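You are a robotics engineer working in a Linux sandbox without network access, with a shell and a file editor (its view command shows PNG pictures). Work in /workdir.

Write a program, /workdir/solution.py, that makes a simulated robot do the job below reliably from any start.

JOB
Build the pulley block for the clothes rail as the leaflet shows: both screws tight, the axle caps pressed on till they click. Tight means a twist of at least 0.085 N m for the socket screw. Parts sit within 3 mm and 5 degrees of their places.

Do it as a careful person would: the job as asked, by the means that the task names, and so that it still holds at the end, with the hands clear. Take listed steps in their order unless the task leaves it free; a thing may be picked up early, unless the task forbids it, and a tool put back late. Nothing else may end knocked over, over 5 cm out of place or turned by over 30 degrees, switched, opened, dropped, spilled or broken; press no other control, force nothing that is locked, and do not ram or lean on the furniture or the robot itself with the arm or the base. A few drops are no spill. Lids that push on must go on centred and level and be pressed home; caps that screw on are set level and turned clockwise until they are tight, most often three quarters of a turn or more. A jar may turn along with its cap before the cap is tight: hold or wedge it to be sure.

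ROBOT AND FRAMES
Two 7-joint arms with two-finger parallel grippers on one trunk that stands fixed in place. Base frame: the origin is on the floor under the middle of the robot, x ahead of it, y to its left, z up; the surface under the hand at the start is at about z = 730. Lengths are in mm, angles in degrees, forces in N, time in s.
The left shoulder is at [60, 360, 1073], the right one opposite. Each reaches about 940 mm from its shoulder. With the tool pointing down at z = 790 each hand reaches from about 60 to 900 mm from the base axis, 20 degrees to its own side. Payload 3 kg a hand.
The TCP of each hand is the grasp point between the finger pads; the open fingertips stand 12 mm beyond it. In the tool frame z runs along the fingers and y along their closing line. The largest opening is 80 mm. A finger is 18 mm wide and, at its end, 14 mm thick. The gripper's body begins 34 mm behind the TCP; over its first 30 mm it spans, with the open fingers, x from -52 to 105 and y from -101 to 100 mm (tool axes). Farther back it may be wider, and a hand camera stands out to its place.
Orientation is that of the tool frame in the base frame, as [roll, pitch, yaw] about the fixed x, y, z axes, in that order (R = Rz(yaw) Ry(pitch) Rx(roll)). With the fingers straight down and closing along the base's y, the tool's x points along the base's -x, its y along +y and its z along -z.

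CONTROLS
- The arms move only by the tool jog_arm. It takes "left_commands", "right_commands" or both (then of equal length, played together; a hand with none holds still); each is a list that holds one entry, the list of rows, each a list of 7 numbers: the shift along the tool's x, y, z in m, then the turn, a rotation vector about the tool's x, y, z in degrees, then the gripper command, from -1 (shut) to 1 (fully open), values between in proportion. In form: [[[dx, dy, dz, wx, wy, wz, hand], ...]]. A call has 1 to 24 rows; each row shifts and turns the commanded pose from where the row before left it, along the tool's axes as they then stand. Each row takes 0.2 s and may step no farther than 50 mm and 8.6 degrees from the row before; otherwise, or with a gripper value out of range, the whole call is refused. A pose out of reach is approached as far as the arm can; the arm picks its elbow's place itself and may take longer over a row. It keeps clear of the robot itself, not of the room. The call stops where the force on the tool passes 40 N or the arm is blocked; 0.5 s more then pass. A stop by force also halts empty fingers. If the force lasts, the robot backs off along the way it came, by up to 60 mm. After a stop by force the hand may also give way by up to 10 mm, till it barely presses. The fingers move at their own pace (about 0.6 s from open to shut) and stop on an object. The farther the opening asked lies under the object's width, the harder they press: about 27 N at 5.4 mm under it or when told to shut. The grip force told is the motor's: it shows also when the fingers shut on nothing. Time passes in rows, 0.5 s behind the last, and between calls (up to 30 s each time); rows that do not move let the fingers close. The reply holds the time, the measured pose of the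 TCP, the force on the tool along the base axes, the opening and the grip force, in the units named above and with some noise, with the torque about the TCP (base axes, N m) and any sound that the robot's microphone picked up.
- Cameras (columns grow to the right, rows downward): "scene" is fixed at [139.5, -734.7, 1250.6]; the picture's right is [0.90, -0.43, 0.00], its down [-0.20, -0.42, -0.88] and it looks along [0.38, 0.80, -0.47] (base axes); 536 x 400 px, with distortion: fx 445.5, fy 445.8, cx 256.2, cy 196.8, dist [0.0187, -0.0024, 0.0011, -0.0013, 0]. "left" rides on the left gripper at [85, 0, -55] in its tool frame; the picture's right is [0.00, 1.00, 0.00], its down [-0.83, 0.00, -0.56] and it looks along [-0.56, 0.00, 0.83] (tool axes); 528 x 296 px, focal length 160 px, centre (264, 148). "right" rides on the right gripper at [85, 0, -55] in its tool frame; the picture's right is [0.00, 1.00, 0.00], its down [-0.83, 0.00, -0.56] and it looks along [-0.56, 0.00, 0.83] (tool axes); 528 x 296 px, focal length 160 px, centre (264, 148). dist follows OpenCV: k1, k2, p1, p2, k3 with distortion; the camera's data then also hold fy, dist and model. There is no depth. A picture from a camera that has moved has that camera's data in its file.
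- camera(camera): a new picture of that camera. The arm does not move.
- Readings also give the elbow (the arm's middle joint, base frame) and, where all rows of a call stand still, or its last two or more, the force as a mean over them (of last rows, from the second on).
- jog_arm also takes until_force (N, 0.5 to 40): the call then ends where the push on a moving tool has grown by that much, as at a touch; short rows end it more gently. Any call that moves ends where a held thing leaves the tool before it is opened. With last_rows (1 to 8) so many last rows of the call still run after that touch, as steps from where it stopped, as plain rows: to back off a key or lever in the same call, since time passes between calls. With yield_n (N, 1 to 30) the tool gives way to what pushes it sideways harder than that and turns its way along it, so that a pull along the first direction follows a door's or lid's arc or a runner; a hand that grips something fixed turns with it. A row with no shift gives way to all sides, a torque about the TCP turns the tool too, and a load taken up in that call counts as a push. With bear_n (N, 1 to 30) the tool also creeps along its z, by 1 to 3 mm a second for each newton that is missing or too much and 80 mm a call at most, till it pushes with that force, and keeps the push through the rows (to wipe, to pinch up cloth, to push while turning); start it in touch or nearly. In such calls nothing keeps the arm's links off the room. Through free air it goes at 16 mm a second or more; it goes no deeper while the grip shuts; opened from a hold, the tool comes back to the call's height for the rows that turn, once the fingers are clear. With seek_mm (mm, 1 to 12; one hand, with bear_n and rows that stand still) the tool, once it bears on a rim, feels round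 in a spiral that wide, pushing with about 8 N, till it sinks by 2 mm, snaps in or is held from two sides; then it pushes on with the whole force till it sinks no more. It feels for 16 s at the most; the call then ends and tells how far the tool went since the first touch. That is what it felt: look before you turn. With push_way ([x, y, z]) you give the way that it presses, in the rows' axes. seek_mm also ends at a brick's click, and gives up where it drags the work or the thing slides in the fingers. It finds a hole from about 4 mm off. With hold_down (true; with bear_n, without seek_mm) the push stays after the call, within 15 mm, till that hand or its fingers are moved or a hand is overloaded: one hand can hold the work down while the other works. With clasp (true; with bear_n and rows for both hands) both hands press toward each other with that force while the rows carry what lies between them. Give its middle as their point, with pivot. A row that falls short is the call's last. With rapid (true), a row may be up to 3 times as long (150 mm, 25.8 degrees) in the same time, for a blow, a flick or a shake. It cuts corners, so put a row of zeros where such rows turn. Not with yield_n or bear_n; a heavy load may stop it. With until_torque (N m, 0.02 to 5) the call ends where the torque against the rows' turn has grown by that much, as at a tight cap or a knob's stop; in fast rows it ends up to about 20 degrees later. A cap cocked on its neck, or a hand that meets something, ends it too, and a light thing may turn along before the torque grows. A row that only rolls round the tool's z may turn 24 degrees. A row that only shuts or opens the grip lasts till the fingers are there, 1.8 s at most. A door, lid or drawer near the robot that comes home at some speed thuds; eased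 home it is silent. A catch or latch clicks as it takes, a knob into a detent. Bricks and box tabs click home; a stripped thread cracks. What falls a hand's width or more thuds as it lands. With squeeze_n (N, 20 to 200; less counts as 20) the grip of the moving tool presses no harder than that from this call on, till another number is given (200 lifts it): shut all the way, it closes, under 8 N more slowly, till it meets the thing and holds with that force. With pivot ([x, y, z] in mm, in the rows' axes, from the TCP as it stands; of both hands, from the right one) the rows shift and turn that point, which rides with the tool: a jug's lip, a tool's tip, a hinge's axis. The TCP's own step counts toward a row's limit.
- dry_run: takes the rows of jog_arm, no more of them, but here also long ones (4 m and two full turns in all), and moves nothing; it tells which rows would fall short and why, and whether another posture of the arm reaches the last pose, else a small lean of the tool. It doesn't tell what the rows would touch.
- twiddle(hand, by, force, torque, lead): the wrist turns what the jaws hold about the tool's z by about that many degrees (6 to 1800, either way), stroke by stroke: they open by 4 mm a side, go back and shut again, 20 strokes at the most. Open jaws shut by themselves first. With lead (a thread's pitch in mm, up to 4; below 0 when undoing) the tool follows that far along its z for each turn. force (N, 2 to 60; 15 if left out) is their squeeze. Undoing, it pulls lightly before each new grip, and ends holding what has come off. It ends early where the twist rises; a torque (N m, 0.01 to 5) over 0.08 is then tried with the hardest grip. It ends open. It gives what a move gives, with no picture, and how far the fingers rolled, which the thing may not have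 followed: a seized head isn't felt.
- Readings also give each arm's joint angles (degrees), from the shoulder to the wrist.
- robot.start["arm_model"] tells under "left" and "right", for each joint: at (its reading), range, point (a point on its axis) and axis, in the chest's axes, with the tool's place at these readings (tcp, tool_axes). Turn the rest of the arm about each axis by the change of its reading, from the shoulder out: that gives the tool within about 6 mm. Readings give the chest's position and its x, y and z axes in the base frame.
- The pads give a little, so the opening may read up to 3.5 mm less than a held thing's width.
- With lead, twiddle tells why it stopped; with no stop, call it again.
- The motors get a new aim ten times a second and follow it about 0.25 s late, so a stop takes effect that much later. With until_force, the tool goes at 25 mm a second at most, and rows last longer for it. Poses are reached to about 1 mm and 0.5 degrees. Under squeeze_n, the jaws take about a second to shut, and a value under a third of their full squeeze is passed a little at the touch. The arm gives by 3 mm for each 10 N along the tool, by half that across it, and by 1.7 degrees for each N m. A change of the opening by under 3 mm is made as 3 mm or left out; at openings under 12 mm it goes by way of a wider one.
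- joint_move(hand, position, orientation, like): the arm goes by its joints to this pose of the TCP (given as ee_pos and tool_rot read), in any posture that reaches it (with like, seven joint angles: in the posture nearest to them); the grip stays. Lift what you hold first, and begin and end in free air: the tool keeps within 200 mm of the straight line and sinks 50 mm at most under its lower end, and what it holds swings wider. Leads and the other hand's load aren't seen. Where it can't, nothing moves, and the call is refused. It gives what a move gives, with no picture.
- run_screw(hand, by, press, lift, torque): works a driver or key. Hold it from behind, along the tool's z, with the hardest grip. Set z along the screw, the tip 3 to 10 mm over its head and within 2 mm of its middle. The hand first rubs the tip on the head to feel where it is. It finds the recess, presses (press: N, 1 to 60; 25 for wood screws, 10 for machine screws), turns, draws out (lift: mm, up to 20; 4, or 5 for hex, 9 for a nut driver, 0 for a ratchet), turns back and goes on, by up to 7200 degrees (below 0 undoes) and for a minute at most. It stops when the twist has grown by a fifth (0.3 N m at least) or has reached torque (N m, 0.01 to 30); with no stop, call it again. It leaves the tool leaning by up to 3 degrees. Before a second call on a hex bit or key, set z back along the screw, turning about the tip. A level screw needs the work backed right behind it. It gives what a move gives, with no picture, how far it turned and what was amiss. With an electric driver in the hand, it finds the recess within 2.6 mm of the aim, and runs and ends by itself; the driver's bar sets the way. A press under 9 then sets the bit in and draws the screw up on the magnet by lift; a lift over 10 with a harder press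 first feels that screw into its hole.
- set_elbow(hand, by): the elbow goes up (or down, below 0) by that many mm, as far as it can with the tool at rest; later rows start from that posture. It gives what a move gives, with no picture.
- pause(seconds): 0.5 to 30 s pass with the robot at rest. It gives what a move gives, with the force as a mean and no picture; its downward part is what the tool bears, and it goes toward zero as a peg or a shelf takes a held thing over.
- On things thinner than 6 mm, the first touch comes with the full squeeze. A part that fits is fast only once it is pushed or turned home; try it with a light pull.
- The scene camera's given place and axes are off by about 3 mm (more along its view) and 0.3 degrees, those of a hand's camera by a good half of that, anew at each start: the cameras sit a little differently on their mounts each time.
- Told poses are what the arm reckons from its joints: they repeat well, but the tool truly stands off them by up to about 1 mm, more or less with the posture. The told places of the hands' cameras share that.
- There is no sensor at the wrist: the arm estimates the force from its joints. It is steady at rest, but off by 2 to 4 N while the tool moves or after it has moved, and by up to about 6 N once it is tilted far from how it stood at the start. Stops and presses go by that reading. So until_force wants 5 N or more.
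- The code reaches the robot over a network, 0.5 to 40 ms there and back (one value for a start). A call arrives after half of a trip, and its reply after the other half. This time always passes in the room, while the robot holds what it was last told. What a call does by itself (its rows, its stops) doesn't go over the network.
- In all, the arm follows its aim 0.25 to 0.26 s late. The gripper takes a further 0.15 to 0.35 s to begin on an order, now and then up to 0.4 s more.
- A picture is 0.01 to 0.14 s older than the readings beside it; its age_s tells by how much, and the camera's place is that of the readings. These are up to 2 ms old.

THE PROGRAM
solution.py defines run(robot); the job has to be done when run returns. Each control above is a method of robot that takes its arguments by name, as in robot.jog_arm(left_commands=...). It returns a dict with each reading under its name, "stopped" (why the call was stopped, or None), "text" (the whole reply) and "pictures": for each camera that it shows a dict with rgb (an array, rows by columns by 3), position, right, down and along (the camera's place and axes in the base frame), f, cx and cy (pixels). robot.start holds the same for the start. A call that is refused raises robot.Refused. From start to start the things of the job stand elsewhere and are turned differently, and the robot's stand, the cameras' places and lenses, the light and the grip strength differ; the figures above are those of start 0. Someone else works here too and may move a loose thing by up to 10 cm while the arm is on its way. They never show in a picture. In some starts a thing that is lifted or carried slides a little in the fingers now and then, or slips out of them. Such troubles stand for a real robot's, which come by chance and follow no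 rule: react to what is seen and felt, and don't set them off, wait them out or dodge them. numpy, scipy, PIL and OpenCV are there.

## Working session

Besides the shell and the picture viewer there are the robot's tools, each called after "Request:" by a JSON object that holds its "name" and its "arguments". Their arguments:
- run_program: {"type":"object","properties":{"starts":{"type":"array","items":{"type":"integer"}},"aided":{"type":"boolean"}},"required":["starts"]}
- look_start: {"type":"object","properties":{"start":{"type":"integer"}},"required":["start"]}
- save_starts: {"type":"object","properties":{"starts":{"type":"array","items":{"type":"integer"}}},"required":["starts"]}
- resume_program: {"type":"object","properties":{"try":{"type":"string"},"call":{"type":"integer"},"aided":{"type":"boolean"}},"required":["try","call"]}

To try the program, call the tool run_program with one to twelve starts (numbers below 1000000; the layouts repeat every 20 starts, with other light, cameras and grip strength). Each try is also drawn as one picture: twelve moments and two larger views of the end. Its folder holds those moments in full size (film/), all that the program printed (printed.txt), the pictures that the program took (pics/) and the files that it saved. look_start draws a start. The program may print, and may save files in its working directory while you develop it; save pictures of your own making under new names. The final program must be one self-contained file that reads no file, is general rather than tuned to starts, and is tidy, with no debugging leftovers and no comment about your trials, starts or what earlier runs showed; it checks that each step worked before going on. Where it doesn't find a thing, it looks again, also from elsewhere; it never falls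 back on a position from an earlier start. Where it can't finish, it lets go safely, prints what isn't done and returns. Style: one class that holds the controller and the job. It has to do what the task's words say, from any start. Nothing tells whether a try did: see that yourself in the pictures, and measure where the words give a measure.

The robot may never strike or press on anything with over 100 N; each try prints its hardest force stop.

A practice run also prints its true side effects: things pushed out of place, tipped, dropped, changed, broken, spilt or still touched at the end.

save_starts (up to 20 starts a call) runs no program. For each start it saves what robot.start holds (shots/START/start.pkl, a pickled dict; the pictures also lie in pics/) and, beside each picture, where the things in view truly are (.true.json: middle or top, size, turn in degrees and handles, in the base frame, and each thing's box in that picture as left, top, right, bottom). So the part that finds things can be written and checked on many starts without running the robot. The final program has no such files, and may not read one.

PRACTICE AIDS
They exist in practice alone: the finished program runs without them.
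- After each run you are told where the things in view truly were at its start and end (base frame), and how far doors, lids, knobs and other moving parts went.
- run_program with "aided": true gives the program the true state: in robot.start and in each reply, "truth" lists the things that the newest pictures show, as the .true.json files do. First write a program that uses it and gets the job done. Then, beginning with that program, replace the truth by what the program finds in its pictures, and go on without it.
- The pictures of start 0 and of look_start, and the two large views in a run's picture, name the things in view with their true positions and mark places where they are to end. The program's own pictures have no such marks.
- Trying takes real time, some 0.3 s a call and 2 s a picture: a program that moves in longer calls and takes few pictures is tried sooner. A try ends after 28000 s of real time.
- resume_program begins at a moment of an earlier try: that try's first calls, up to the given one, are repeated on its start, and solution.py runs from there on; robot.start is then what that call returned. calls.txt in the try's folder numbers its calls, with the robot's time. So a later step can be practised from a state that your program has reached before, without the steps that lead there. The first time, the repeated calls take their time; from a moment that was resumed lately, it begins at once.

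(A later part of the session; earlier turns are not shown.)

```bash
cd /workdir/dev; cat p2.py
```

```text
class PulleyBuilder:
    """Finds the parts with the hand cameras and puts the pulley block together, one hand at a time.

    A thing is a record of its body, its place (None while it is held or missing), the point where it was last
    known to be, its home in a rack and its goal in the block. A RuntimeError is a snag: the step is tried again.
    """

    ATTEMPTS = 10
    REACH = 780
    SURVEY = [(-130, 170, 950), (70, 200, 950), (-40, 340, 960)]
    WIDER_SURVEY = [(-130, 40, 900), (-130, 400, 920), (40, 60, 920), (130, 420, 940)]

    def __init__(self, robot):
        self.robot = robot
        self.reading = robot.start
        self.hand = 'left'
        self.aim = {hand: self.tool(hand) for hand in SIDES}
        self.opening = {hand: 80 for hand in SIDES}
        self.mount = {hand: np.eye(4) for hand in SIDES}
        self.board_colour = {}
        self.frames = {}
        self.first_views = {}
        self.ground = np.full((1100, 1400), TABLE, np.float32)
        self.things = []
        self.guesses = []
        self.held = None
        self.attempt, self.margin = 0, 3
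        self.snapped = False
        self.chance = np.random.default_rng(0)

    # The job

    def build(self):
        steps = [('find the bench and the parts', self.prepare)]
        steps += [(f'fit the {body.name}', self.fit, body, seat) for body, seat in STACK]
        steps += [('fit the upper cheek', self.cover)]
        steps += [('insert a screw', self.fit, SCREW, seat) for seat in SCREW_SEATS]
        steps += [('run a screw in', self.run_in, seat) for seat in SCREW_SEATS]
        steps += [('tighten a screw', self.tighten, seat) for seat in SCREW_SEATS]
        steps += [('put the screwdriver back', self.fit, DRIVER, DRIVER_HOME)]
        for seat in CAP_SEATS:
            steps += [('set an axle cap on', self.fit, CAP, seat), ('press an axle cap home', self.press, seat)]
        while steps and self.persist(*steps[0]):
            steps.pop(0)
        self.persist('put down what the hand holds', self.let_go)
        self.persist('take the hands away', self.park)
        print('Not done: ' + '; '.join(step[0] for step in steps) if steps else 'The pulley block is built.')

    def persist(self, title, step, *arguments):
        """Try a step until it works; tells whether it did."""
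        self.margin = 3
        for self.attempt in range(self.ATTEMPTS):
            try:
                step(*arguments)
                return True
            except (RuntimeError, ValueError, cv2.error, self.robot.Refused) as snag:
                print(f'Trying to {title}: {snag}')
        return False

    def prepare(self):
        self.hand = 'left'
        self.park()
        self.hand = 'right'
        self.find_bench()
        self.calibrate()
        self.use('left')
        self.calibrate()
        self.spot_loose_parts(self.first_views['right'] + self.first_views['left'])

    def fit(self, body, seat):
        """Bring a part of this kind to its seat in the block."""
        self.let_go()
        spare = [thing for thing in self.things if thing.body is body and thing.goal in (None, seat)]
        thing = min(spare, key=lambda thing: (thing.goal is None, np.linalg.norm(thing.near - self.tool()[:3, 3])))
        thing.goal = seat
        if body.colour == 'steel' and not thing.overview:
            thing.overview = self.overlook(thing)
        if self.fetch(thing, seat):
            self.insert(self.held.target)
            self.check_seated(thing, seat)

    def cover(self):
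        """Put the upper cheek on; after a snag, first make sure of the two parts that it rests on."""
        self.let_go()
        cheek = self.thing(UPPER_CHEEK)
        if self.attempt and cheek.place is not None and np.linalg.norm((cheek.near - self.frame()[:3, 3])[:2]) > 80:
            for body, seat in STACK[-2:]:
                self.fit(body, seat)
        self.fit(UPPER_CHEEK, COVER_SEAT)

    def fetch(self, thing, seat):
        """Take a thing so that it can go into a seat, first righting it where needed. False if it sits there already."""
        for _ in range(5):
            views = self.find(thing)
            if thing.seat == seat == thing.goal:
                return False
            if lean_of(thing.place) < 5 and self.take(thing, self.ways_into(thing, seat, 0 if thing.body.stands else 2.5), views):
                return True
            if thing.level and not thing.body.stands and self.take(thing, self.ways_into(thing, thing.home, 8), views):
                self.insert(self.held.target)
            elif self.take(thing, self.ways_aside(thing), views):
                self.set_down(self.held.target)
            else:
                self.sweep(thing)
        raise RuntimeError(f'the {thing.body.name} does not come to stand upright')

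    def check_seated(self, thing, seat):
        place = self.frame() @ pose(seat)
        self.travel(raised(self.tool(), 25))
        views, terrain = [self.picture()], self.terrain(thing)
        fit = confirm(views, thing.body, place, terrain)
        if fit.share < thing.body.clear + 0.05 or not sits_at(views, fit, place, thing.body.play, terrain):
            self.find(thing)
            if thing.seat != seat:
                raise RuntimeError(f'the {thing.body.name} is not in its seat')
        thing.place, thing.seat = place, seat

    def run_in(self, seat):
        """Turn a screw in with the fingertips, in strokes of two thirds of a turn, and feel that its head is down."""
        head = carry(self.frame(), [*seat[:2], TIGHT_HEAD])
        start = tool_pose(head + [0, 0, 8], easy_yaw(self.hand, head) + 120)
        self.travel(start, 20)
        self.descend(start)
        turn = np.array([0, 0, 24 / 360, 0, 0, 24])
        stroke = [[0] * 7] + [[*turn, 0]] * 10 + [[0] * 6 + [20]] + [[*-turn, 20]] * 10
        for _ in range(10):
            if self.jog(stroke):
                raise RuntimeError('the hand was stopped in a stroke')
        self.move(raised(start, 11))
        self.set_fingers(0)
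        self.move(start, stride=2, until_force=6)
        if self.tool()[2, 3] > head[2] + FINGERTIP + 1.5:
            raise RuntimeError('the head is not down yet')

    def tighten(self, seat):
        """Set the driver into a screw and turn till the twist is well over what is asked."""
        driver = self.thing(DRIVER)
        if not (self.held and self.held.racked and self.attempt % 4 < 3):
            self.let_go()
            self.fetch(driver, driver.home)
        head = carry(self.frame(), [*seat[:2], TIGHT_HEAD])
        heading = (tool_pose(head, easy_yaw(self.hand, head) + 70) @ self.held.hold)[:2, 0]
        target = pose(head - DRIVER_TIP, np.degrees(np.arctan2(*heading[::-1])))
        on_cheek = nudged(target, [*self.frame()[:2, 0] * 14, -6, 0, 0, 0])
        self.travel(on_cheek @ np.linalg.inv(self.held.hold))
        self.note_slide(self.lower(on_cheek, 6, stride=1.2))
        self.screw_down(self.sight(target, 20, slack=0.6 if self.attempt else 1.4))

    def screw_down(self, target):
        """Turn the driver in short strokes, steering its tip round on the screw's head till it sinks into the socket."""
        hold, width, twists = self.held.hold, self.read('width'), [0]
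        stroke = hold @ pose(yaw=-12) @ np.linalg.inv(hold)
        start = target @ np.linalg.inv(hold)
        self.move(raised(start, 8))
        self.settle(start)
        self.move(raised(start, -5), stride=1, until_force=6)
        for count in range(17):
            miss = carry(target, DRIVER_TIP) - carry(self.tool() @ hold, DRIVER_TIP)
            depth = miss[2]
            twists.append(self.read('moment')[2] if depth > 2.5 and count else 0)
            if depth > 5.5 or (count > 8 and depth < 0.8):
                raise RuntimeError('the driver missed the socket')
            if depth > 2.5 and (np.mean(twists[-2:]) > 0.28 or self.read('width') > width + 0.7):
                self.move(self.tool() @ hold @ pose(yaw=6) @ np.linalg.inv(hold), rest=1)
                return
            steer = np.r_[miss[:2], 0, 0, 0, 0] + hop(count // 2 * (1 + self.attempt % 3))
            self.move(nudged(self.tool() @ stroke, steer * (depth < 0.8)), rest=3, bear_n=8)
        raise RuntimeError('the screw is not tight yet')

    def press(self, seat):
        """Press a cap home with the shut fingers, slowly, till it clicks."""
        top = carry(self.frame(), seat) + [0, 0, 6.5]
        touch = tool_pose(top + [0, 0, FINGERTIP], tool_angles(self.hand, self.tool())[0])
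        self.travel(touch, 0)
        self.settle(touch)
        self.move(raised(touch, 2), stride=3, until_force=6)
        self.move(raised(touch, -12), stride=0.7, until_force=32 if self.attempt else 26)
        if not self.snapped and (self.attempt == 0 or self.tool()[2, 3] > touch[2, 3] - 0.5):
            raise RuntimeError('the cap did not click')
        self.snapped = False

    def let_go(self):
        """Put what the hand holds back into its rack or, where that has failed, on a free spot."""
        if self.held and self.held.racked:
            self.held.racked = False
            self.insert(self.held.origin)
        elif self.held:
            self.set_down(self.ways_down(self.held)[0].target)

    # Handling

    def take(self, thing, ways, views):
        """Grip a thing in the first of some ways that the arm can go; tells whether there was one."""
        way = next((way for way in ways[:12] if self.can_go([way.tool, way.target @ np.linalg.inv(way.hold)])), None)
        if way is None:
            return False
        body, terrain = thing.body, self.terrain(thing)
        self.travel(way.tool, way.opening)
        view = self.picture()
        last = confirm([view], body, thing.place, terrain)
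        if last.share < min(0.3, 0.6 * thing.share) or np.linalg.norm(last.place[:3, 3] - thing.place[:3, 3]) > body.play + 1:
            raise RuntimeError(f'the {body.name} is no longer where it was')
        if thing.seat and not body.stands:
            shift = carry(self.frame(), thing.seat) - thing.place[:3, 3]
        else:
            shift = (confirm(views + [view], body, thing.place, terrain, span=1).place - thing.place)[:3, 3] * [1, 1, 0]
        tool = nudged(way.tool, [*shift, 0, 0, 0])
        self.descend(tool)
        self.set_fingers(0)
        width = self.read('width')
        if width < 3 or (lean_of(thing.place) < 5 and way.width == body.width and not -4 < width - body.width < 1.5):
            self.set_fingers(way.opening)
            self.guesses.append(thing.near)
            raise RuntimeError(f'the fingers closed to {width:.0f} mm on the {body.name}')
        miss = np.linalg.inv(self.tool()) @ tool
        hold = pose(miss[:3, 3] * [1, 0, 1], pitch=np.degrees(miss[0, 2])) @ way.hold
        self.held = Record(thing=thing, hold=hold, width=width, opening=way.opening, target=way.target, origin=tool @ way.hold,
                           racked=self.racked(thing))
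        thing.place = thing.seat = None
        return True

    def sight(self, target, height=0, slack=np.inf):
        """Look at the held thing above a target: corrects its hold, and gives the target as the cheek under it lies."""
        held, host = self.held, self.thing(UPPER_CHEEK if self.thing(UPPER_CHEEK).seat == COVER_SEAT else LOWER_CHEEK)
        self.travel(raised(target, height) @ np.linalg.inv(held.hold))
        view, place = self.picture(), self.frame() @ pose(host.seat)
        in_profile = abs(held.hold[2, 2]) > 0.7
        if in_profile and held.thing.body.tip:
            held.hold = fit_tip(view, held.thing.body, self.tool(), held.hold, slack)
        elif in_profile:
            held.hold = fit_held(view, held.thing.body, self.tool(), held.hold)
        if held.thing.body is UPPER_CHEEK or np.linalg.norm((target - place)[:2, 3]) > 80:
            return target
        hide_body(view.clear, view, held.thing.body, self.tool() @ held.hold, 1)
        fit = settle_on_edges([view], host.body, place, [1, 1, 0, 0, 0, 1.5], self.terrain(host))
        trust = 0 if fit.share < 0.3 else 0.5 if host.body is UPPER_CHEEK else 1
        return nudged(target, trust * offset(target, fit.place @ np.linalg.inv(place) @ target))

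    def insert(self, target):
        """Put the held thing into a seat and let go of it."""
        body = self.held.thing.body
        if not (self.push_in(self.sight(target)) if body.stands else self.feed(target)):
            raise RuntimeError(f'the {body.name} does not go into its seat')
        self.release()

    def push_in(self, target):
        """Push the held thing down, feeling for the way in where it lands on a rim; tells whether it went in."""
        if self.lower(target, 6) < 1.8 or self.lower(target, 9) < 1.8:
            return True
        self.jog([[0] * 7] * 3, bear_n=10, seek_mm=3, push_way=(-self.tool()[2, :3]).tolist())
        return self.lower(nudged(target, offset(target, self.tool() @ self.held.hold) * [1, 1, 0, 0, 0, 0]), 9) < 1.8

    def feed(self, target):
        """Peck a rod gently into its hole, as a steady push would tilt it in the fingers; tells whether it went in."""
        depth = -clearance(self.terrain(), self.held.thing.body.rims, target)
        entered = max(depth - 6, depth / 3)
        for count, slack in (4, np.inf), (9, 1.4), (20, 1.4):
            mouth = self.sight(target, depth + 20, slack)
            self.move(raised(mouth, depth + 9) @ np.linalg.inv(self.held.hold))
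            place, gap = self.peck(mouth, count, entered)
            if gap < entered:
                return gap < depth / 3 or self.peck(nudged(target, offset(mouth, place)), 12, depth / 3)[1] < depth / 3
            self.note_slide(gap - depth)
        return False

    def peck(self, target, count, enough):
        """Try the held rod at and round a pose till it sinks to some height above it; gives the last pose and the least height."""
        axes, gaps = pose(yaw=tool_angles(self.hand, self.tool())[0]), []
        for index in range(count):
            self.move(raised(self.tool(), 2.5 * (index > 0)))
            place = nudged(target, [*carry(axes, hop(index)[:3] * [1.3, 0.8, 0]), 0, 0, 0])
            gaps.append(self.lower(place, 5 + self.attempt % 3, stride=1))
            if gaps[-1] < enough:
                break
        return place, min(gaps)

    def note_slide(self, gap):
        """Correct the hold of a rod that stands on something while it should still be a gap above it."""
        if gap > 1.5:
            self.held.hold = np.linalg.inv(self.tool()) @ raised(self.tool() @ self.held.hold, -gap - 0.2)

    def lower(self, target, force, stride=3):
        """Let the held thing down toward a pose till it meets something; gives the height that is left."""
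        tool = target @ np.linalg.inv(self.held.hold)
        self.settle(tool)
        self.move(raised(tool, -2), stride=stride, until_force=force)
        return self.tool()[2, 3] - tool[2, 3]

    def sweep(self, thing):
        """Push a thing that the fingers cannot get round toward open ground, with the side of the shut fingers."""
< truncated lines 291-470 >

    def map_ground(self):
        self.ground[:] = TABLE
        stamp(self.ground, FIXTURES, self.frame())

    def furnish(self):
        """Enter the fixtures and all the things that the job begins with."""
        frame = self.frame()
        self.map_ground()
        self.things = [Record(body=body, home=home, goal=None, seat=home, place=frame @ pose(home), near=carry(frame, home), overview=None)
                       for body, home in CHEEKS + RACKED]
        self.things += [Record(body=body, home=None, goal=None, seat=None, place=None, near=carry(frame, (-100, 0, BOARD)), overview=None)
                        for body in LOOSE]

    def survey(self, stations):
        views = []
        for x, y, z in stations:
            self.travel(tool_pose(carry(self.frame(), (x, y * SIDES[self.hand], z))))
            views.append(self.picture())
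        return views

    def overlook(self, thing):
        """Pictures from four sides of the ground between a rod's home and its goal, by which to tell later where it fell."""
        self.use('left' if thing.home[1] > 0 else 'right')
        middle, views = carry(self.frame(), np.add(thing.home, thing.goal) / 2), []
        for turn in np.array([120, 40, -40, -120]) * SIDES[self.hand]:
            self.travel(tool_pose([*middle[:2], 875], easy_yaw(self.hand, middle) + turn) @ pose((30, 0, 0)), 24)
            views.append(self.picture())
            hide_body(views[-1].clear, views[-1], thing.body, self.frame() @ pose(thing.home), 2)
        return views

    def search(self, wider):
        """Pictures of the table by both hands: the first ones anew, with stress on what has changed, or from wider round."""
        views = []
        for hand in sorted(SIDES, key=lambda hand: hand != self.hand):
            self.use(hand)
            if wider:
                views += self.survey(self.WIDER_SURVEY)
                continue
            for earlier in self.first_views[hand]:
                self.travel(earlier.tool)
                views.append(self.picture())
                favour_news(views[-1], earlier)
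        return views

    def calibrate(self):
        """Learn how the camera sits on the hand and where this arm finds the bench; keeps the pictures of the table."""
        side, frame = SIDES[self.hand], self.frame()
        views = self.survey(self.SURVEY[::-1])
        for yaw, x in (70 * side, 49), (0, 85), (-90 * side, 49):
            self.travel(tool_pose(carry(frame, (x, 0, 830)), yaw))
            views.append(self.picture())
        self.mount[self.hand], frame = fit_mount(views, frame)
        board = carry(frame, grid(280, 10) * [0.5, 1, 1] + [0, 0, BOARD])
        self.board_colour[self.hand] = colour_of(views[:3], board)
        for view in views:
            view.camera = view.told @ self.mount[self.hand]
            view.colours = colour_maps(view, self.board_colour[self.hand])
        if edge_support(views[3:], UPPER_CHEEK, frame @ pose(CHEEKS[1][1]))[0] < 0.2:
            raise RuntimeError('the pictures of the cheeks do not agree')
        self.frames[self.hand], self.first_views[self.hand] = frame, views[:3]
        self.furnish()

    def candidates(self, views, thing, count, least):
        """Fits of a thing to what the pictures show on the table beside the other things, the best first."""
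        body, terrain, fits = thing.body, self.terrain(thing), []
        known = [other for other in self.things if other is not thing and other.place is not None]
        xs, ys = np.meshgrid(np.arange(-228, 260, 3.0), np.arange(-540, 541, 3.0), indexing='ij')
        area = carry(self.frame(), np.stack([xs, ys, 0 * xs], -1))
        area[..., 2] = cv2.erode(heights_at(terrain, area), np.ones((13, 13))) + 8
        for peak in colour_peaks(views, body, area, known, count):
            fit = recognise(best_views(views, peak)[:2], body, peak, terrain, 8)
            if fit.share > least and all(np.linalg.norm(fit.middle - other.near) > 12 for other in known):
                fits.append(fit)
        fits.sort(key=lambda fit: -fit.merit)
        return [fit for index, fit in enumerate(fits) if all(np.linalg.norm(fit.middle - other.middle) > 12 for other in fits[:index])]

    def spot_loose_parts(self, views):
        for body in {body.name: body for body in LOOSE}.values():
            alike = [thing for thing in self.things if thing.body is body]
            for thing, fit in zip(alike, self.candidates(views, alike[0], len(alike) + 6, 0.35)):
                thing.place, thing.near = fit.place, fit.middle

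    def find(self, thing):
        """Look closely at a thing where it was last; failing that, search the table for it. Gives the close pictures."""
        untouched, thing.seat = self.racked(thing), None
        fits = [self.inspect(thing, thing.near)]
        fits[0].certain |= untouched and fits[0].seat == thing.home and fits[0].share > 0.28
        if thing.overview and not (fits[0].certain and fits[0].seat):
            trace = trace_rod(self.overlook(thing), thing.overview, thing.near, self.terrain(thing), self.chance)
            if trace.votes > 1.4:
                fits.append(self.inspect(thing, trace.middle, trace.axis))
                fits[-1].certain |= fits[-1].share > (0.2 if trace.votes > 2.5 else 0.29)
        for scope, tries, least in ('near', 1, 0.3), ('table', 4, 0.15), ('wider', 4, 0.15):
            if not fits[-1].certain:
                views = fits[0].views if scope == 'near' else self.search(scope == 'wider')
                for lead in self.candidates(views, thing, 6, least)[:tries]:
                    if not fits[-1].certain:
                        fits.append(self.inspect(thing, lead.middle))
        fit = fits[-1]
        if not fit.certain:
            fit = max(fits, key=lambda fit: fit.share - 0.1 * self.doubts(fit))
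            fit = self.inspect(thing, fit.middle)
            self.guesses.append(fit.middle)
            if fit.share < 0.25:
                raise RuntimeError(f'the {thing.body.name} is not to be found')
        thing.place, thing.near, thing.seat, thing.level, thing.share = fit.place, fit.middle, fit.seat, fit.level, fit.share
        return fit.views

    def inspect(self, thing, point, axis=None):
        """Look at a point from two sides; gives the best fit of a thing there, with the pictures."""
        body, goal = thing.body, carry(self.frame(), thing.goal or thing.home)
        self.use(min(SIDES, key=lambda hand: reach_to(hand, point) - 40 * (hand == self.hand)
                     + 1000 * (reach_to(hand, goal) > self.REACH - 10) + 2000 * (reach_to(hand, point) > self.REACH - 10)))
        views, terrain, fits = self.look_round(thing, point), self.terrain(thing), []
        for seat, play in (thing.goal, body.play), (thing.home, max(body.play, 3.5)):
            if seat and np.linalg.norm((carry(self.frame(), seat) - point)[:2]) < 30:
                fits.append(confirm(views, body, self.frame() @ pose(seat), terrain))
                if sits_at(views, fits[-1], self.frame() @ pose(seat), play, terrain):
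                    fits[-1].seat = seat
                    fits[-1].merit += 1
        if not any(fit.seat and fit.share > body.clear + 0.13 for fit in fits):
            fits.append(recognise(views, body, point, terrain, 10 if axis is None else 4, axis))
        fit = max(fits, key=lambda fit: fit.merit)
        fit.views, fit.certain = views, fit.share > (body.clear if fit.seat else 0.42 + 0.12 * self.doubts(fit)) and fit.merit > 1.4
        return fit

    def look_round(self, thing, point):
        terrain, stations, views = self.terrain(thing), [], []
        roomy, points = self.airway(), hand_points(0, self.opening[self.hand])
        for yaw, pitch in itertools.product(easy_yaw(self.hand, point) + np.arange(-135, 136, 15), (0, 18)):
            tool = tool_pose(point, yaw, pitch) @ pose((-35, 0, -30 - min(thing.body.radius, 60)))
            tool = raised(tool, max(0, -clearance(roomy, points, tool)))
            ray = np.linspace(point, carry(tool, CAMERA_IN_HAND), 60)[8:]
            hidden = (heights_at(terrain, ray) > ray[:, 2] + 5).any()
            stations.append((yaw, tool, tool[2, 3] + 200 * hidden + 0.8 * pitch + 2 * self.strain(tool)))
        now = tool_angles(self.hand, self.tool())[0]
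        pairs = [pair for pair in itertools.permutations(stations, 2) if 70 < abs(pair[0][0] - pair[1][0]) < 95]
        for _, tool, _ in min(pairs, key=lambda pair: pair[0][2] + pair[1][2] + 0.05 * abs(pair[0][0] - now)):
            self.travel(tool)
            views.append(self.picture())
        return views

    # Moving

    def read(self, name, hand=None):
        return self.reading[f'{hand or self.hand}_{name}']

    def tool(self, hand=None):
        return pose(self.read('ee_pos', hand), *self.read('tool_rot', hand)[::-1])

    def use(self, hand):
        """Change hands. The two arms find the bench in slightly different places, and the map moves along with it."""
        if hand != self.hand:
            self.park()
            shift, self.hand = self.frames[hand] @ np.linalg.inv(self.frame()), hand
            self.map_ground()
            for thing in self.things:
                thing.near, thing.place = carry(shift, thing.near), None if thing.place is None else shift @ thing.place

    def park(self):
        self.travel(tool_pose((330, 450 * SIDES[self.hand], 1000)))

    def airway(self):
        """The heights over which the hand and its load travel."""
        return np.maximum(widened(self.terrain(), 12), BOARD + 22) + 10

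    def course(self, start, end, spacing):
        """Poses on the straight way between two poses, spacing mm or a quarter as many degrees apart."""
        ends = np.array([[*tool[:3, 3], *tool_angles(self.hand, tool)] for tool in (start, end)])
        change = ends[1] - ends[0]
        count = int(max(np.linalg.norm(change[:3]), 4.1 * np.linalg.norm(change[3:])) / spacing) + 1
        return [tool_pose(values[:3], *values[3:]) for values in np.linspace(*ends, count + 1)]

    def travel(self, target, opening=None):
        """Go to a pose, or to the lowest clear point above it, passing just over what stands in the way."""
        opening = self.opening[self.hand] if opening is None else opening
        airway, points = self.airway(), hand_points(0, max(opening, self.read('width')))
        if self.held:
            points = np.vstack([points, carry(self.held.hold, self.held.thing.body.rims)])
        path = [raised(tool, max(0, -clearance(airway, points, tool))) for tool in self.course(self.tool(), target, 12 if self.held else 16)]
        target = path[-1]
        heights = maximum_filter1d([tool[2, 3] for tool in path], 5)
        heights = np.minimum(np.maximum.accumulate(heights), np.maximum.accumulate(heights[::-1])[::-1])
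        path = [raised(tool, height - tool[2, 3]) for tool, height in zip(path, heights)]
        for _ in range(2):
            if self.tool()[2, 3] < heights[0] - 4:
                self.move(path[0])
        self.opening[self.hand] = opening
        stopped = self.jog(self.rows_through(path[2:-1:2] + [path[-1], target], 45) + [[0] * 6 + [opening]])
        if stopped or np.linalg.norm(self.tool()[:3, 3] - target[:3, 3]) > 15:
            self.unwind()
            raise RuntimeError(f'the {self.hand} hand did not get through')

    def unwind(self):
        """Rise, and bring the arm back into the posture that it began with."""
        self.move(raised(self.tool(), 80))
        self.reading = self.robot.joint_move(hand=self.hand, position=[420, 220 * SIDES[self.hand], 1050], orientation=[180, 0, 180],
                                             like=self.robot.start['arm_model'][self.hand]['at'])
        self.aim[self.hand] = self.tool()

    def settle(self, tool):
        """Bring the hand exactly above a pose."""
        for _ in range(2):
            above = raised(tool, self.aim[self.hand][2, 3] - tool[2, 3])
            if np.linalg.norm(offset(self.aim[self.hand], above)) > 0.5:
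                self.move(above)

    def move(self, target, stride=30, rest=0, **options):
        return self.jog(self.rows_through([target], stride) + [[0] * 6 + [self.opening[self.hand]]] * rest, **options)

    def set_fingers(self, opening):
        self.opening[self.hand] = opening
        self.jog([[0] * 6 + [opening]] * 2)

    def rows_through(self, path, stride, swing=8):
        """Rows of a shift (mm), a turn (degrees) and an opening (mm) that lead from here through some poses."""
        rows = []
        for start, end in zip([self.aim[self.hand]] + path, path):
            step = np.linalg.inv(start) @ end
            turn = Rotation.from_matrix(step[:3, :3]).as_rotvec(degrees=True)
            count = int(max(np.linalg.norm(step[:3, 3]) / stride, np.linalg.norm(turn) / swing)) + 1
            for index in range(count):
                shift = Rotation.from_rotvec(-turn * index / count, degrees=True).apply(step[:3, 3])
                rows.append([*shift / count, *turn / count, self.opening[self.hand]])
        return rows

    def commands(self, rows):
        scaled = np.array(rows) / [1000, 1000, 1000, 1, 1, 1, 40] - [0, 0, 0, 0, 0, 0, 1]
        return {f'{self.hand}_commands': [scaled.tolist()]}

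    def can_go(self, poses):
        path = [tool for start, end in zip([self.tool()] + poses, poses) for tool in self.course(start, end, 300)[1:]]
        return 'every row is in reach' in self.robot.dry_run(**self.commands(self.rows_through(path, 1000, 180)))['text']

    def follow_aim(self, rows, exact):
        """Keep track of the commanded pose. The arm scatters about it, so a reading only draws it part of the way."""
        aim = self.aim[self.hand]
        for row in rows:
            aim = aim @ nudged(np.eye(4), row[:6])
        miss = offset(aim, self.tool())
        self.aim[self.hand] = nudged(aim, miss * (0.3 if exact and np.linalg.norm(miss) < 1.8 else 1))

    def jog(self, rows, **options):
        """Play rows; tells whether something stopped them."""
        for first in range(0, len(rows), 24):
            self.reading = self.robot.jog_arm(**self.commands(rows[first:first + 24]), **options)
            self.follow_aim(rows[first:first + 24], exact=not self.reading['stopped'] and 'bear_n' not in options)
            self.snapped |= 'heard' in self.reading['text'] and 'snap' in self.reading['text']
            if self.held and self.read('width') < 3:
                held, self.held = self.held, None
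                held.thing.near = carry(self.tool() @ held.hold, held.thing.body.middle)
                held.thing.near[2] = heights_at(self.terrain(), held.thing.near) + 8
                raise RuntimeError(f'the {held.thing.body.name} slipped from the fingers')
            if self.reading['stopped']:
                return True
        return False


def run(robot):
    PulleyBuilder(robot).build()
```

```bash
cd /workdir/dev; sed -n 286,475p p2.py
```

```text
        self.move(raised(tool, -2), stride=stride, until_force=force)
        return self.tool()[2, 3] - tool[2, 3]

    def sweep(self, thing):
        """Push a thing that the fingers cannot get round toward open ground, with the side of the shut fingers."""
        start, end = self.way_to_sweep(thing)
        self.travel(start, 0)
        self.descend(start)
        self.move(end, stride=4, until_force=10)
        thing.near = thing.near + 0.8 * (self.tool() - start)[:3, 3]

    def set_down(self, target):
        tool = target @ np.linalg.inv(self.held.hold)
        self.travel(tool)
        self.move(tool, stride=3, until_force=6)
        self.release()

    def release(self):
        held, self.held = self.held, None
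        held.thing.place = self.tool() @ held.hold
        held.thing.near = carry(held.thing.place, held.thing.body.middle)
        self.set_fingers(min(80, held.width + 10))

    def descend(self, tool):
        self.settle(tool)
        for force in 7, 11:
            self.move(tool, stride=4, until_force=force)
            if self.tool()[2, 3] < tool[2, 3] + 1.5:
                return
        raise RuntimeError('the hand met something on its way down')

    # Planning

    def strain(self, tool):
        """How awkward a pose is for the arm; infinite where it is out of range."""
        yaw, pitch, roll = tool_angles(self.hand, tool)
        turn = abs(yaw - easy_yaw(self.hand, tool[:3, 3]))
        reach = reach_to(self.hand, tool[:3, 3])
        outward = tool[:2, 2] @ (tool[:2, 3] - SHOULDERS[self.hand]) / reach
        cramp = max(0, 295 - reach_to(self.hand, carry(tool, FLANGE_IN_HAND)))
        if turn > 145 or abs(roll) > 20 or not -40 < pitch < 72 or outward > 0.35 or cramp > 60 or reach > self.REACH:
            return np.inf
        return 0.03 * turn + 0.2 * max(0, turn - 110) + 0.5 * abs(pitch) + abs(roll) + 0.4 * cramp + self.attempt * 3 * self.chance.random()

    def surroundings(self, thing, place):
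        """What stands round a thing at a place, widened by the room that the hand needs and that it likes."""
        terrain = self.terrain(thing)
        cover = np.zeros_like(terrain)
        stamp(cover, thing.body, place)
        terrain[cover > 0] = TABLE
        return widened(terrain, self.margin), widened(terrain, 9)

    def grips(self, thing):
        """The ways to grip a thing where it lies, the best first."""
        body, found = thing.body, []
        near, roomy = self.surroundings(thing, thing.place)
        upright = lean_of(thing.place) < 45
        ends = [thing.place] + [thing.place @ pose(pitch=180)] * (body.two_ended and not upright)
        top = body.solids[:, 6].max()
        heights = [body.grip] if upright else [0] if body.stands else [0, 19]
        spins = body.spins if upright or not body.round else range(0, 360, 15)
        for place, height, spin, tilt in itertools.product(ends, heights, spins, range(-180, 180, 5)):
            tool = place @ tool_pose((0, 0, height), spin, tilt)
            if tool[2, 2] > -0.5 or self.strain(tool) == np.inf:
                continue
            slant = np.clip(tool_angles(self.hand, tool)[1] / 20, -1, 1)
            across = carry(np.linalg.inv(tool) @ place, body.rims)[:, 1]
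            tool = tool @ pose((4.5 * slant, (across.min() + across.max()) / 2, -5 - 2.5 * abs(slant)))
            width = body.width if body.round else round(np.ptp(across))
            opening = min(80, np.ptp(across) + (14 if upright or body.stands else 11))
            spare = 2.5 + (0.8 * (top - body.grip) if upright else 2.2 - 1.5 * abs(slant))
            points = hand_points(width, opening)
            rise = max(0, 1 - clearance(near, points, tool))
            tool = raised(tool, rise)
            hold = np.linalg.inv(tool) @ place
            if rise <= spare and distance(body, carry(np.linalg.inv(hold), GRIPPER)).min() > 1:
                cost = self.strain(tool) + 3 * rise + 20 * (clearance(roomy, points, tool) < 0)
                found.append(Record(cost=cost, thing=thing, tool=tool, hold=hold, width=width, opening=opening))
        return sorted(found, key=lambda grip: grip.cost)

    def ways_into(self, thing, seat, slack):
        """The ways to bring a thing straight into a seat, or to within a slack above it, the best first."""
        near, roomy = self.surroundings(thing, self.frame() @ pose(seat))
        ways = []
        for grip in self.grips(thing)[:40 if lean_of(thing.place) < 5 else None]:
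            points = hand_points(grip.width, grip.width + 10)
            for turn in thing.body.turns:
                target = self.frame() @ pose(seat, turn)
                tool = target @ np.linalg.inv(grip.hold)
                cost = self.strain(tool)
                rise = np.inf if cost == np.inf else max(0, 0.5 - clearance(near, points, tool))
                if rise <= slack:
                    swing = abs(tool_angles(self.hand, tool)[0] - tool_angles(self.hand, grip.tool)[0])
                    cost += grip.cost + 0.03 * swing + rise + 20 * (clearance(roomy, points, raised(tool, rise)) < 0)
                    ways.append(Record(**{**vars(grip), 'cost': cost, 'target': raised(target, rise)}))
        return sorted(ways, key=lambda way: way.cost)

    def ways_aside(self, thing):
        """The ways to move a thing to a free spot and to turn it toward how it should stand, the best first."""
        grips = self.grips(thing)
        wanted = 0 if thing.body.stands else 88
        grips.sort(key=lambda grip: 0.2 * grip.cost + min(abs(lean_of(tool_pose((0, 0, 0), 0, pitch) @ grip.hold) - wanted)
                                                          for pitch in range(-30, 51, 5)))
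        return sorted((way for grip in grips[:6] for way in self.ways_down(grip)[:3]), key=lambda way: way.cost)

    def ways_down(self, grip):
        """The ways to set a thing down on a free spot of the board in a given grip, the best first."""
        body, terrain, ways = grip.thing.body, self.terrain(grip.thing), []
        room = room_on(terrain == BOARD)
        spots = carry(self.frame(), grid(280, 20))
        spots = spots[[max(reach_to(hand, spot) for hand in SIDES) < self.REACH and spot[0] > 330 for spot in spots]]
        costs = np.linalg.norm(spots - grip.thing.near, axis=1) - 20 * np.minimum(heights_at(room, spots), body.radius + 45)
        spot, near = spots[np.argmin(costs)], widened(terrain, 6)
        points = hand_points(grip.width, grip.width + 10)
        for turn, pitch in itertools.product(range(-135, 136, 15), range(-35, 56, 5)):
            tool = tool_pose(spot, easy_yaw(self.hand, spot) + turn, pitch)
            tool[:2, 3] += spot[:2] - carry(tool @ grip.hold, body.middle)[:2]
            tool = raised(tool, -clearance(terrain, body.rims, tool @ grip.hold))
            drop = max(0, 0.5 - clearance(near, points, tool))
            target = raised(tool, drop) @ grip.hold
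            askew = abs(offset(self.frame(), target)[5]) if body is UPPER_CHEEK else abs(abs(turn) - 90) / 3
            cost = abs(lean_of(target) - (0 if body.stands else 88)) + 1.5 * drop + 0.15 * askew + 0.1 * self.strain(tool)
            ways.append(Record(**{**vars(grip), 'cost': cost + 0.2 * getattr(grip, 'cost', 0), 'target': target}))
        return sorted(ways, key=lambda way: way.cost)

    def way_to_sweep(self, thing):
        """Two poses between which the shut fingers push a thing into the most room."""
        body, terrain, points = thing.body, self.terrain(thing), hand_points(0, 0)
        rims, others, everything = carry(thing.place, body.rims), widened(terrain, self.margin - 1), widened(self.terrain(), self.margin - 1)
        room = np.minimum(room_on(terrain <= BOARD), 45) + 0.3 * np.minimum(room_on(terrain < BOARD + 43), 120)
        steps = sorted(itertools.product(range(0, 360, 15), (30, 50, 75)), key=lambda step: 0.05 * step[1] + 4 * self.chance.random()
                       - heights_at(room, carry(pose(yaw=step[0]), (step[1], 0, 0)) + rims).mean())
        sunk, parts = min(0, clearance(terrain, body.rims, thing.place)), np.linspace(0, 1, 9)
        yaws = easy_yaw(self.hand, thing.near) + np.array(sorted(range(-135, 136, 15), key=abs))
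        for heading, length in steps:
            lane = pose(thing.near, heading)
            step = np.r_[lane[:3, 0] * length, 0, 0, 0]
            if min(clearance(terrain, body.rims, nudged(thing.place, step * part)) for part in parts[2:]) < sunk - 1.5:
                continue
            for pitch, back, aside, yaw in itertools.product((0, 18), np.arange(17, body.radius + 24, 6), (0, 7, -7), yaws):
                start = tool_pose(carry(lane, (-back, aside, 0)), yaw, pitch) @ pose((0, 0, -FINGERTIP))
                gap = clearance(everything, points, start)
                if gap > 1:
                    gap = min(gap, *(clearance(others, points, nudged(start, step * part)) for part in parts))
                if gap > 1 and self.strain(start) < np.inf:
                    start = raised(start, 1.5 - min(gap, thing.near[2] - rims[:, 2].min()))
                    return start, nudged(start, step)
        self.margin = 1
        raise RuntimeError(f'the hand finds no room at the {body.name}')

    # Seeing

    def frame(self):
        return self.frames[self.hand]

    def thing(self, body):
        return next(thing for thing in self.things if thing.body is body)

    def racked(self, thing):
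        return thing.seat is not None and thing.seat == thing.home

    def doubts(self, fit):
        """How often the place of a fit was only a guess, or held nothing for the fingers."""
        return 0 if fit.seat else sum(np.linalg.norm(fit.middle - guess) < 15 for guess in self.guesses)

    def terrain(self, without=None):
        terrain = self.ground.copy()
        for thing in self.things:
            if thing is not without and thing.place is not None:
                stamp(terrain, thing.body, thing.place)
        return terrain

    def picture(self):
        shot = self.robot.camera(camera=self.hand)['pictures'][self.hand]
        return hand_view(shot, self.tool(), self.read('width'), self.mount[self.hand], self.board_colour.get(self.hand))

    def find_bench(self):
        for point in (500, -40, 1030), (600, -200, 1060), (600, 60, 1060), (380, -100, 1000):
            self.travel(tool_pose(point))
            frame = match_bench(self.picture())
            if frame is not None:
                self.frames = {hand: frame for hand in SIDES}
                self.furnish()
                return
        raise RuntimeError('the two cheeks are not to be seen')

    def map_ground(self):
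        self.ground[:] = TABLE
        stamp(self.ground, FIXTURES, self.frame())
```

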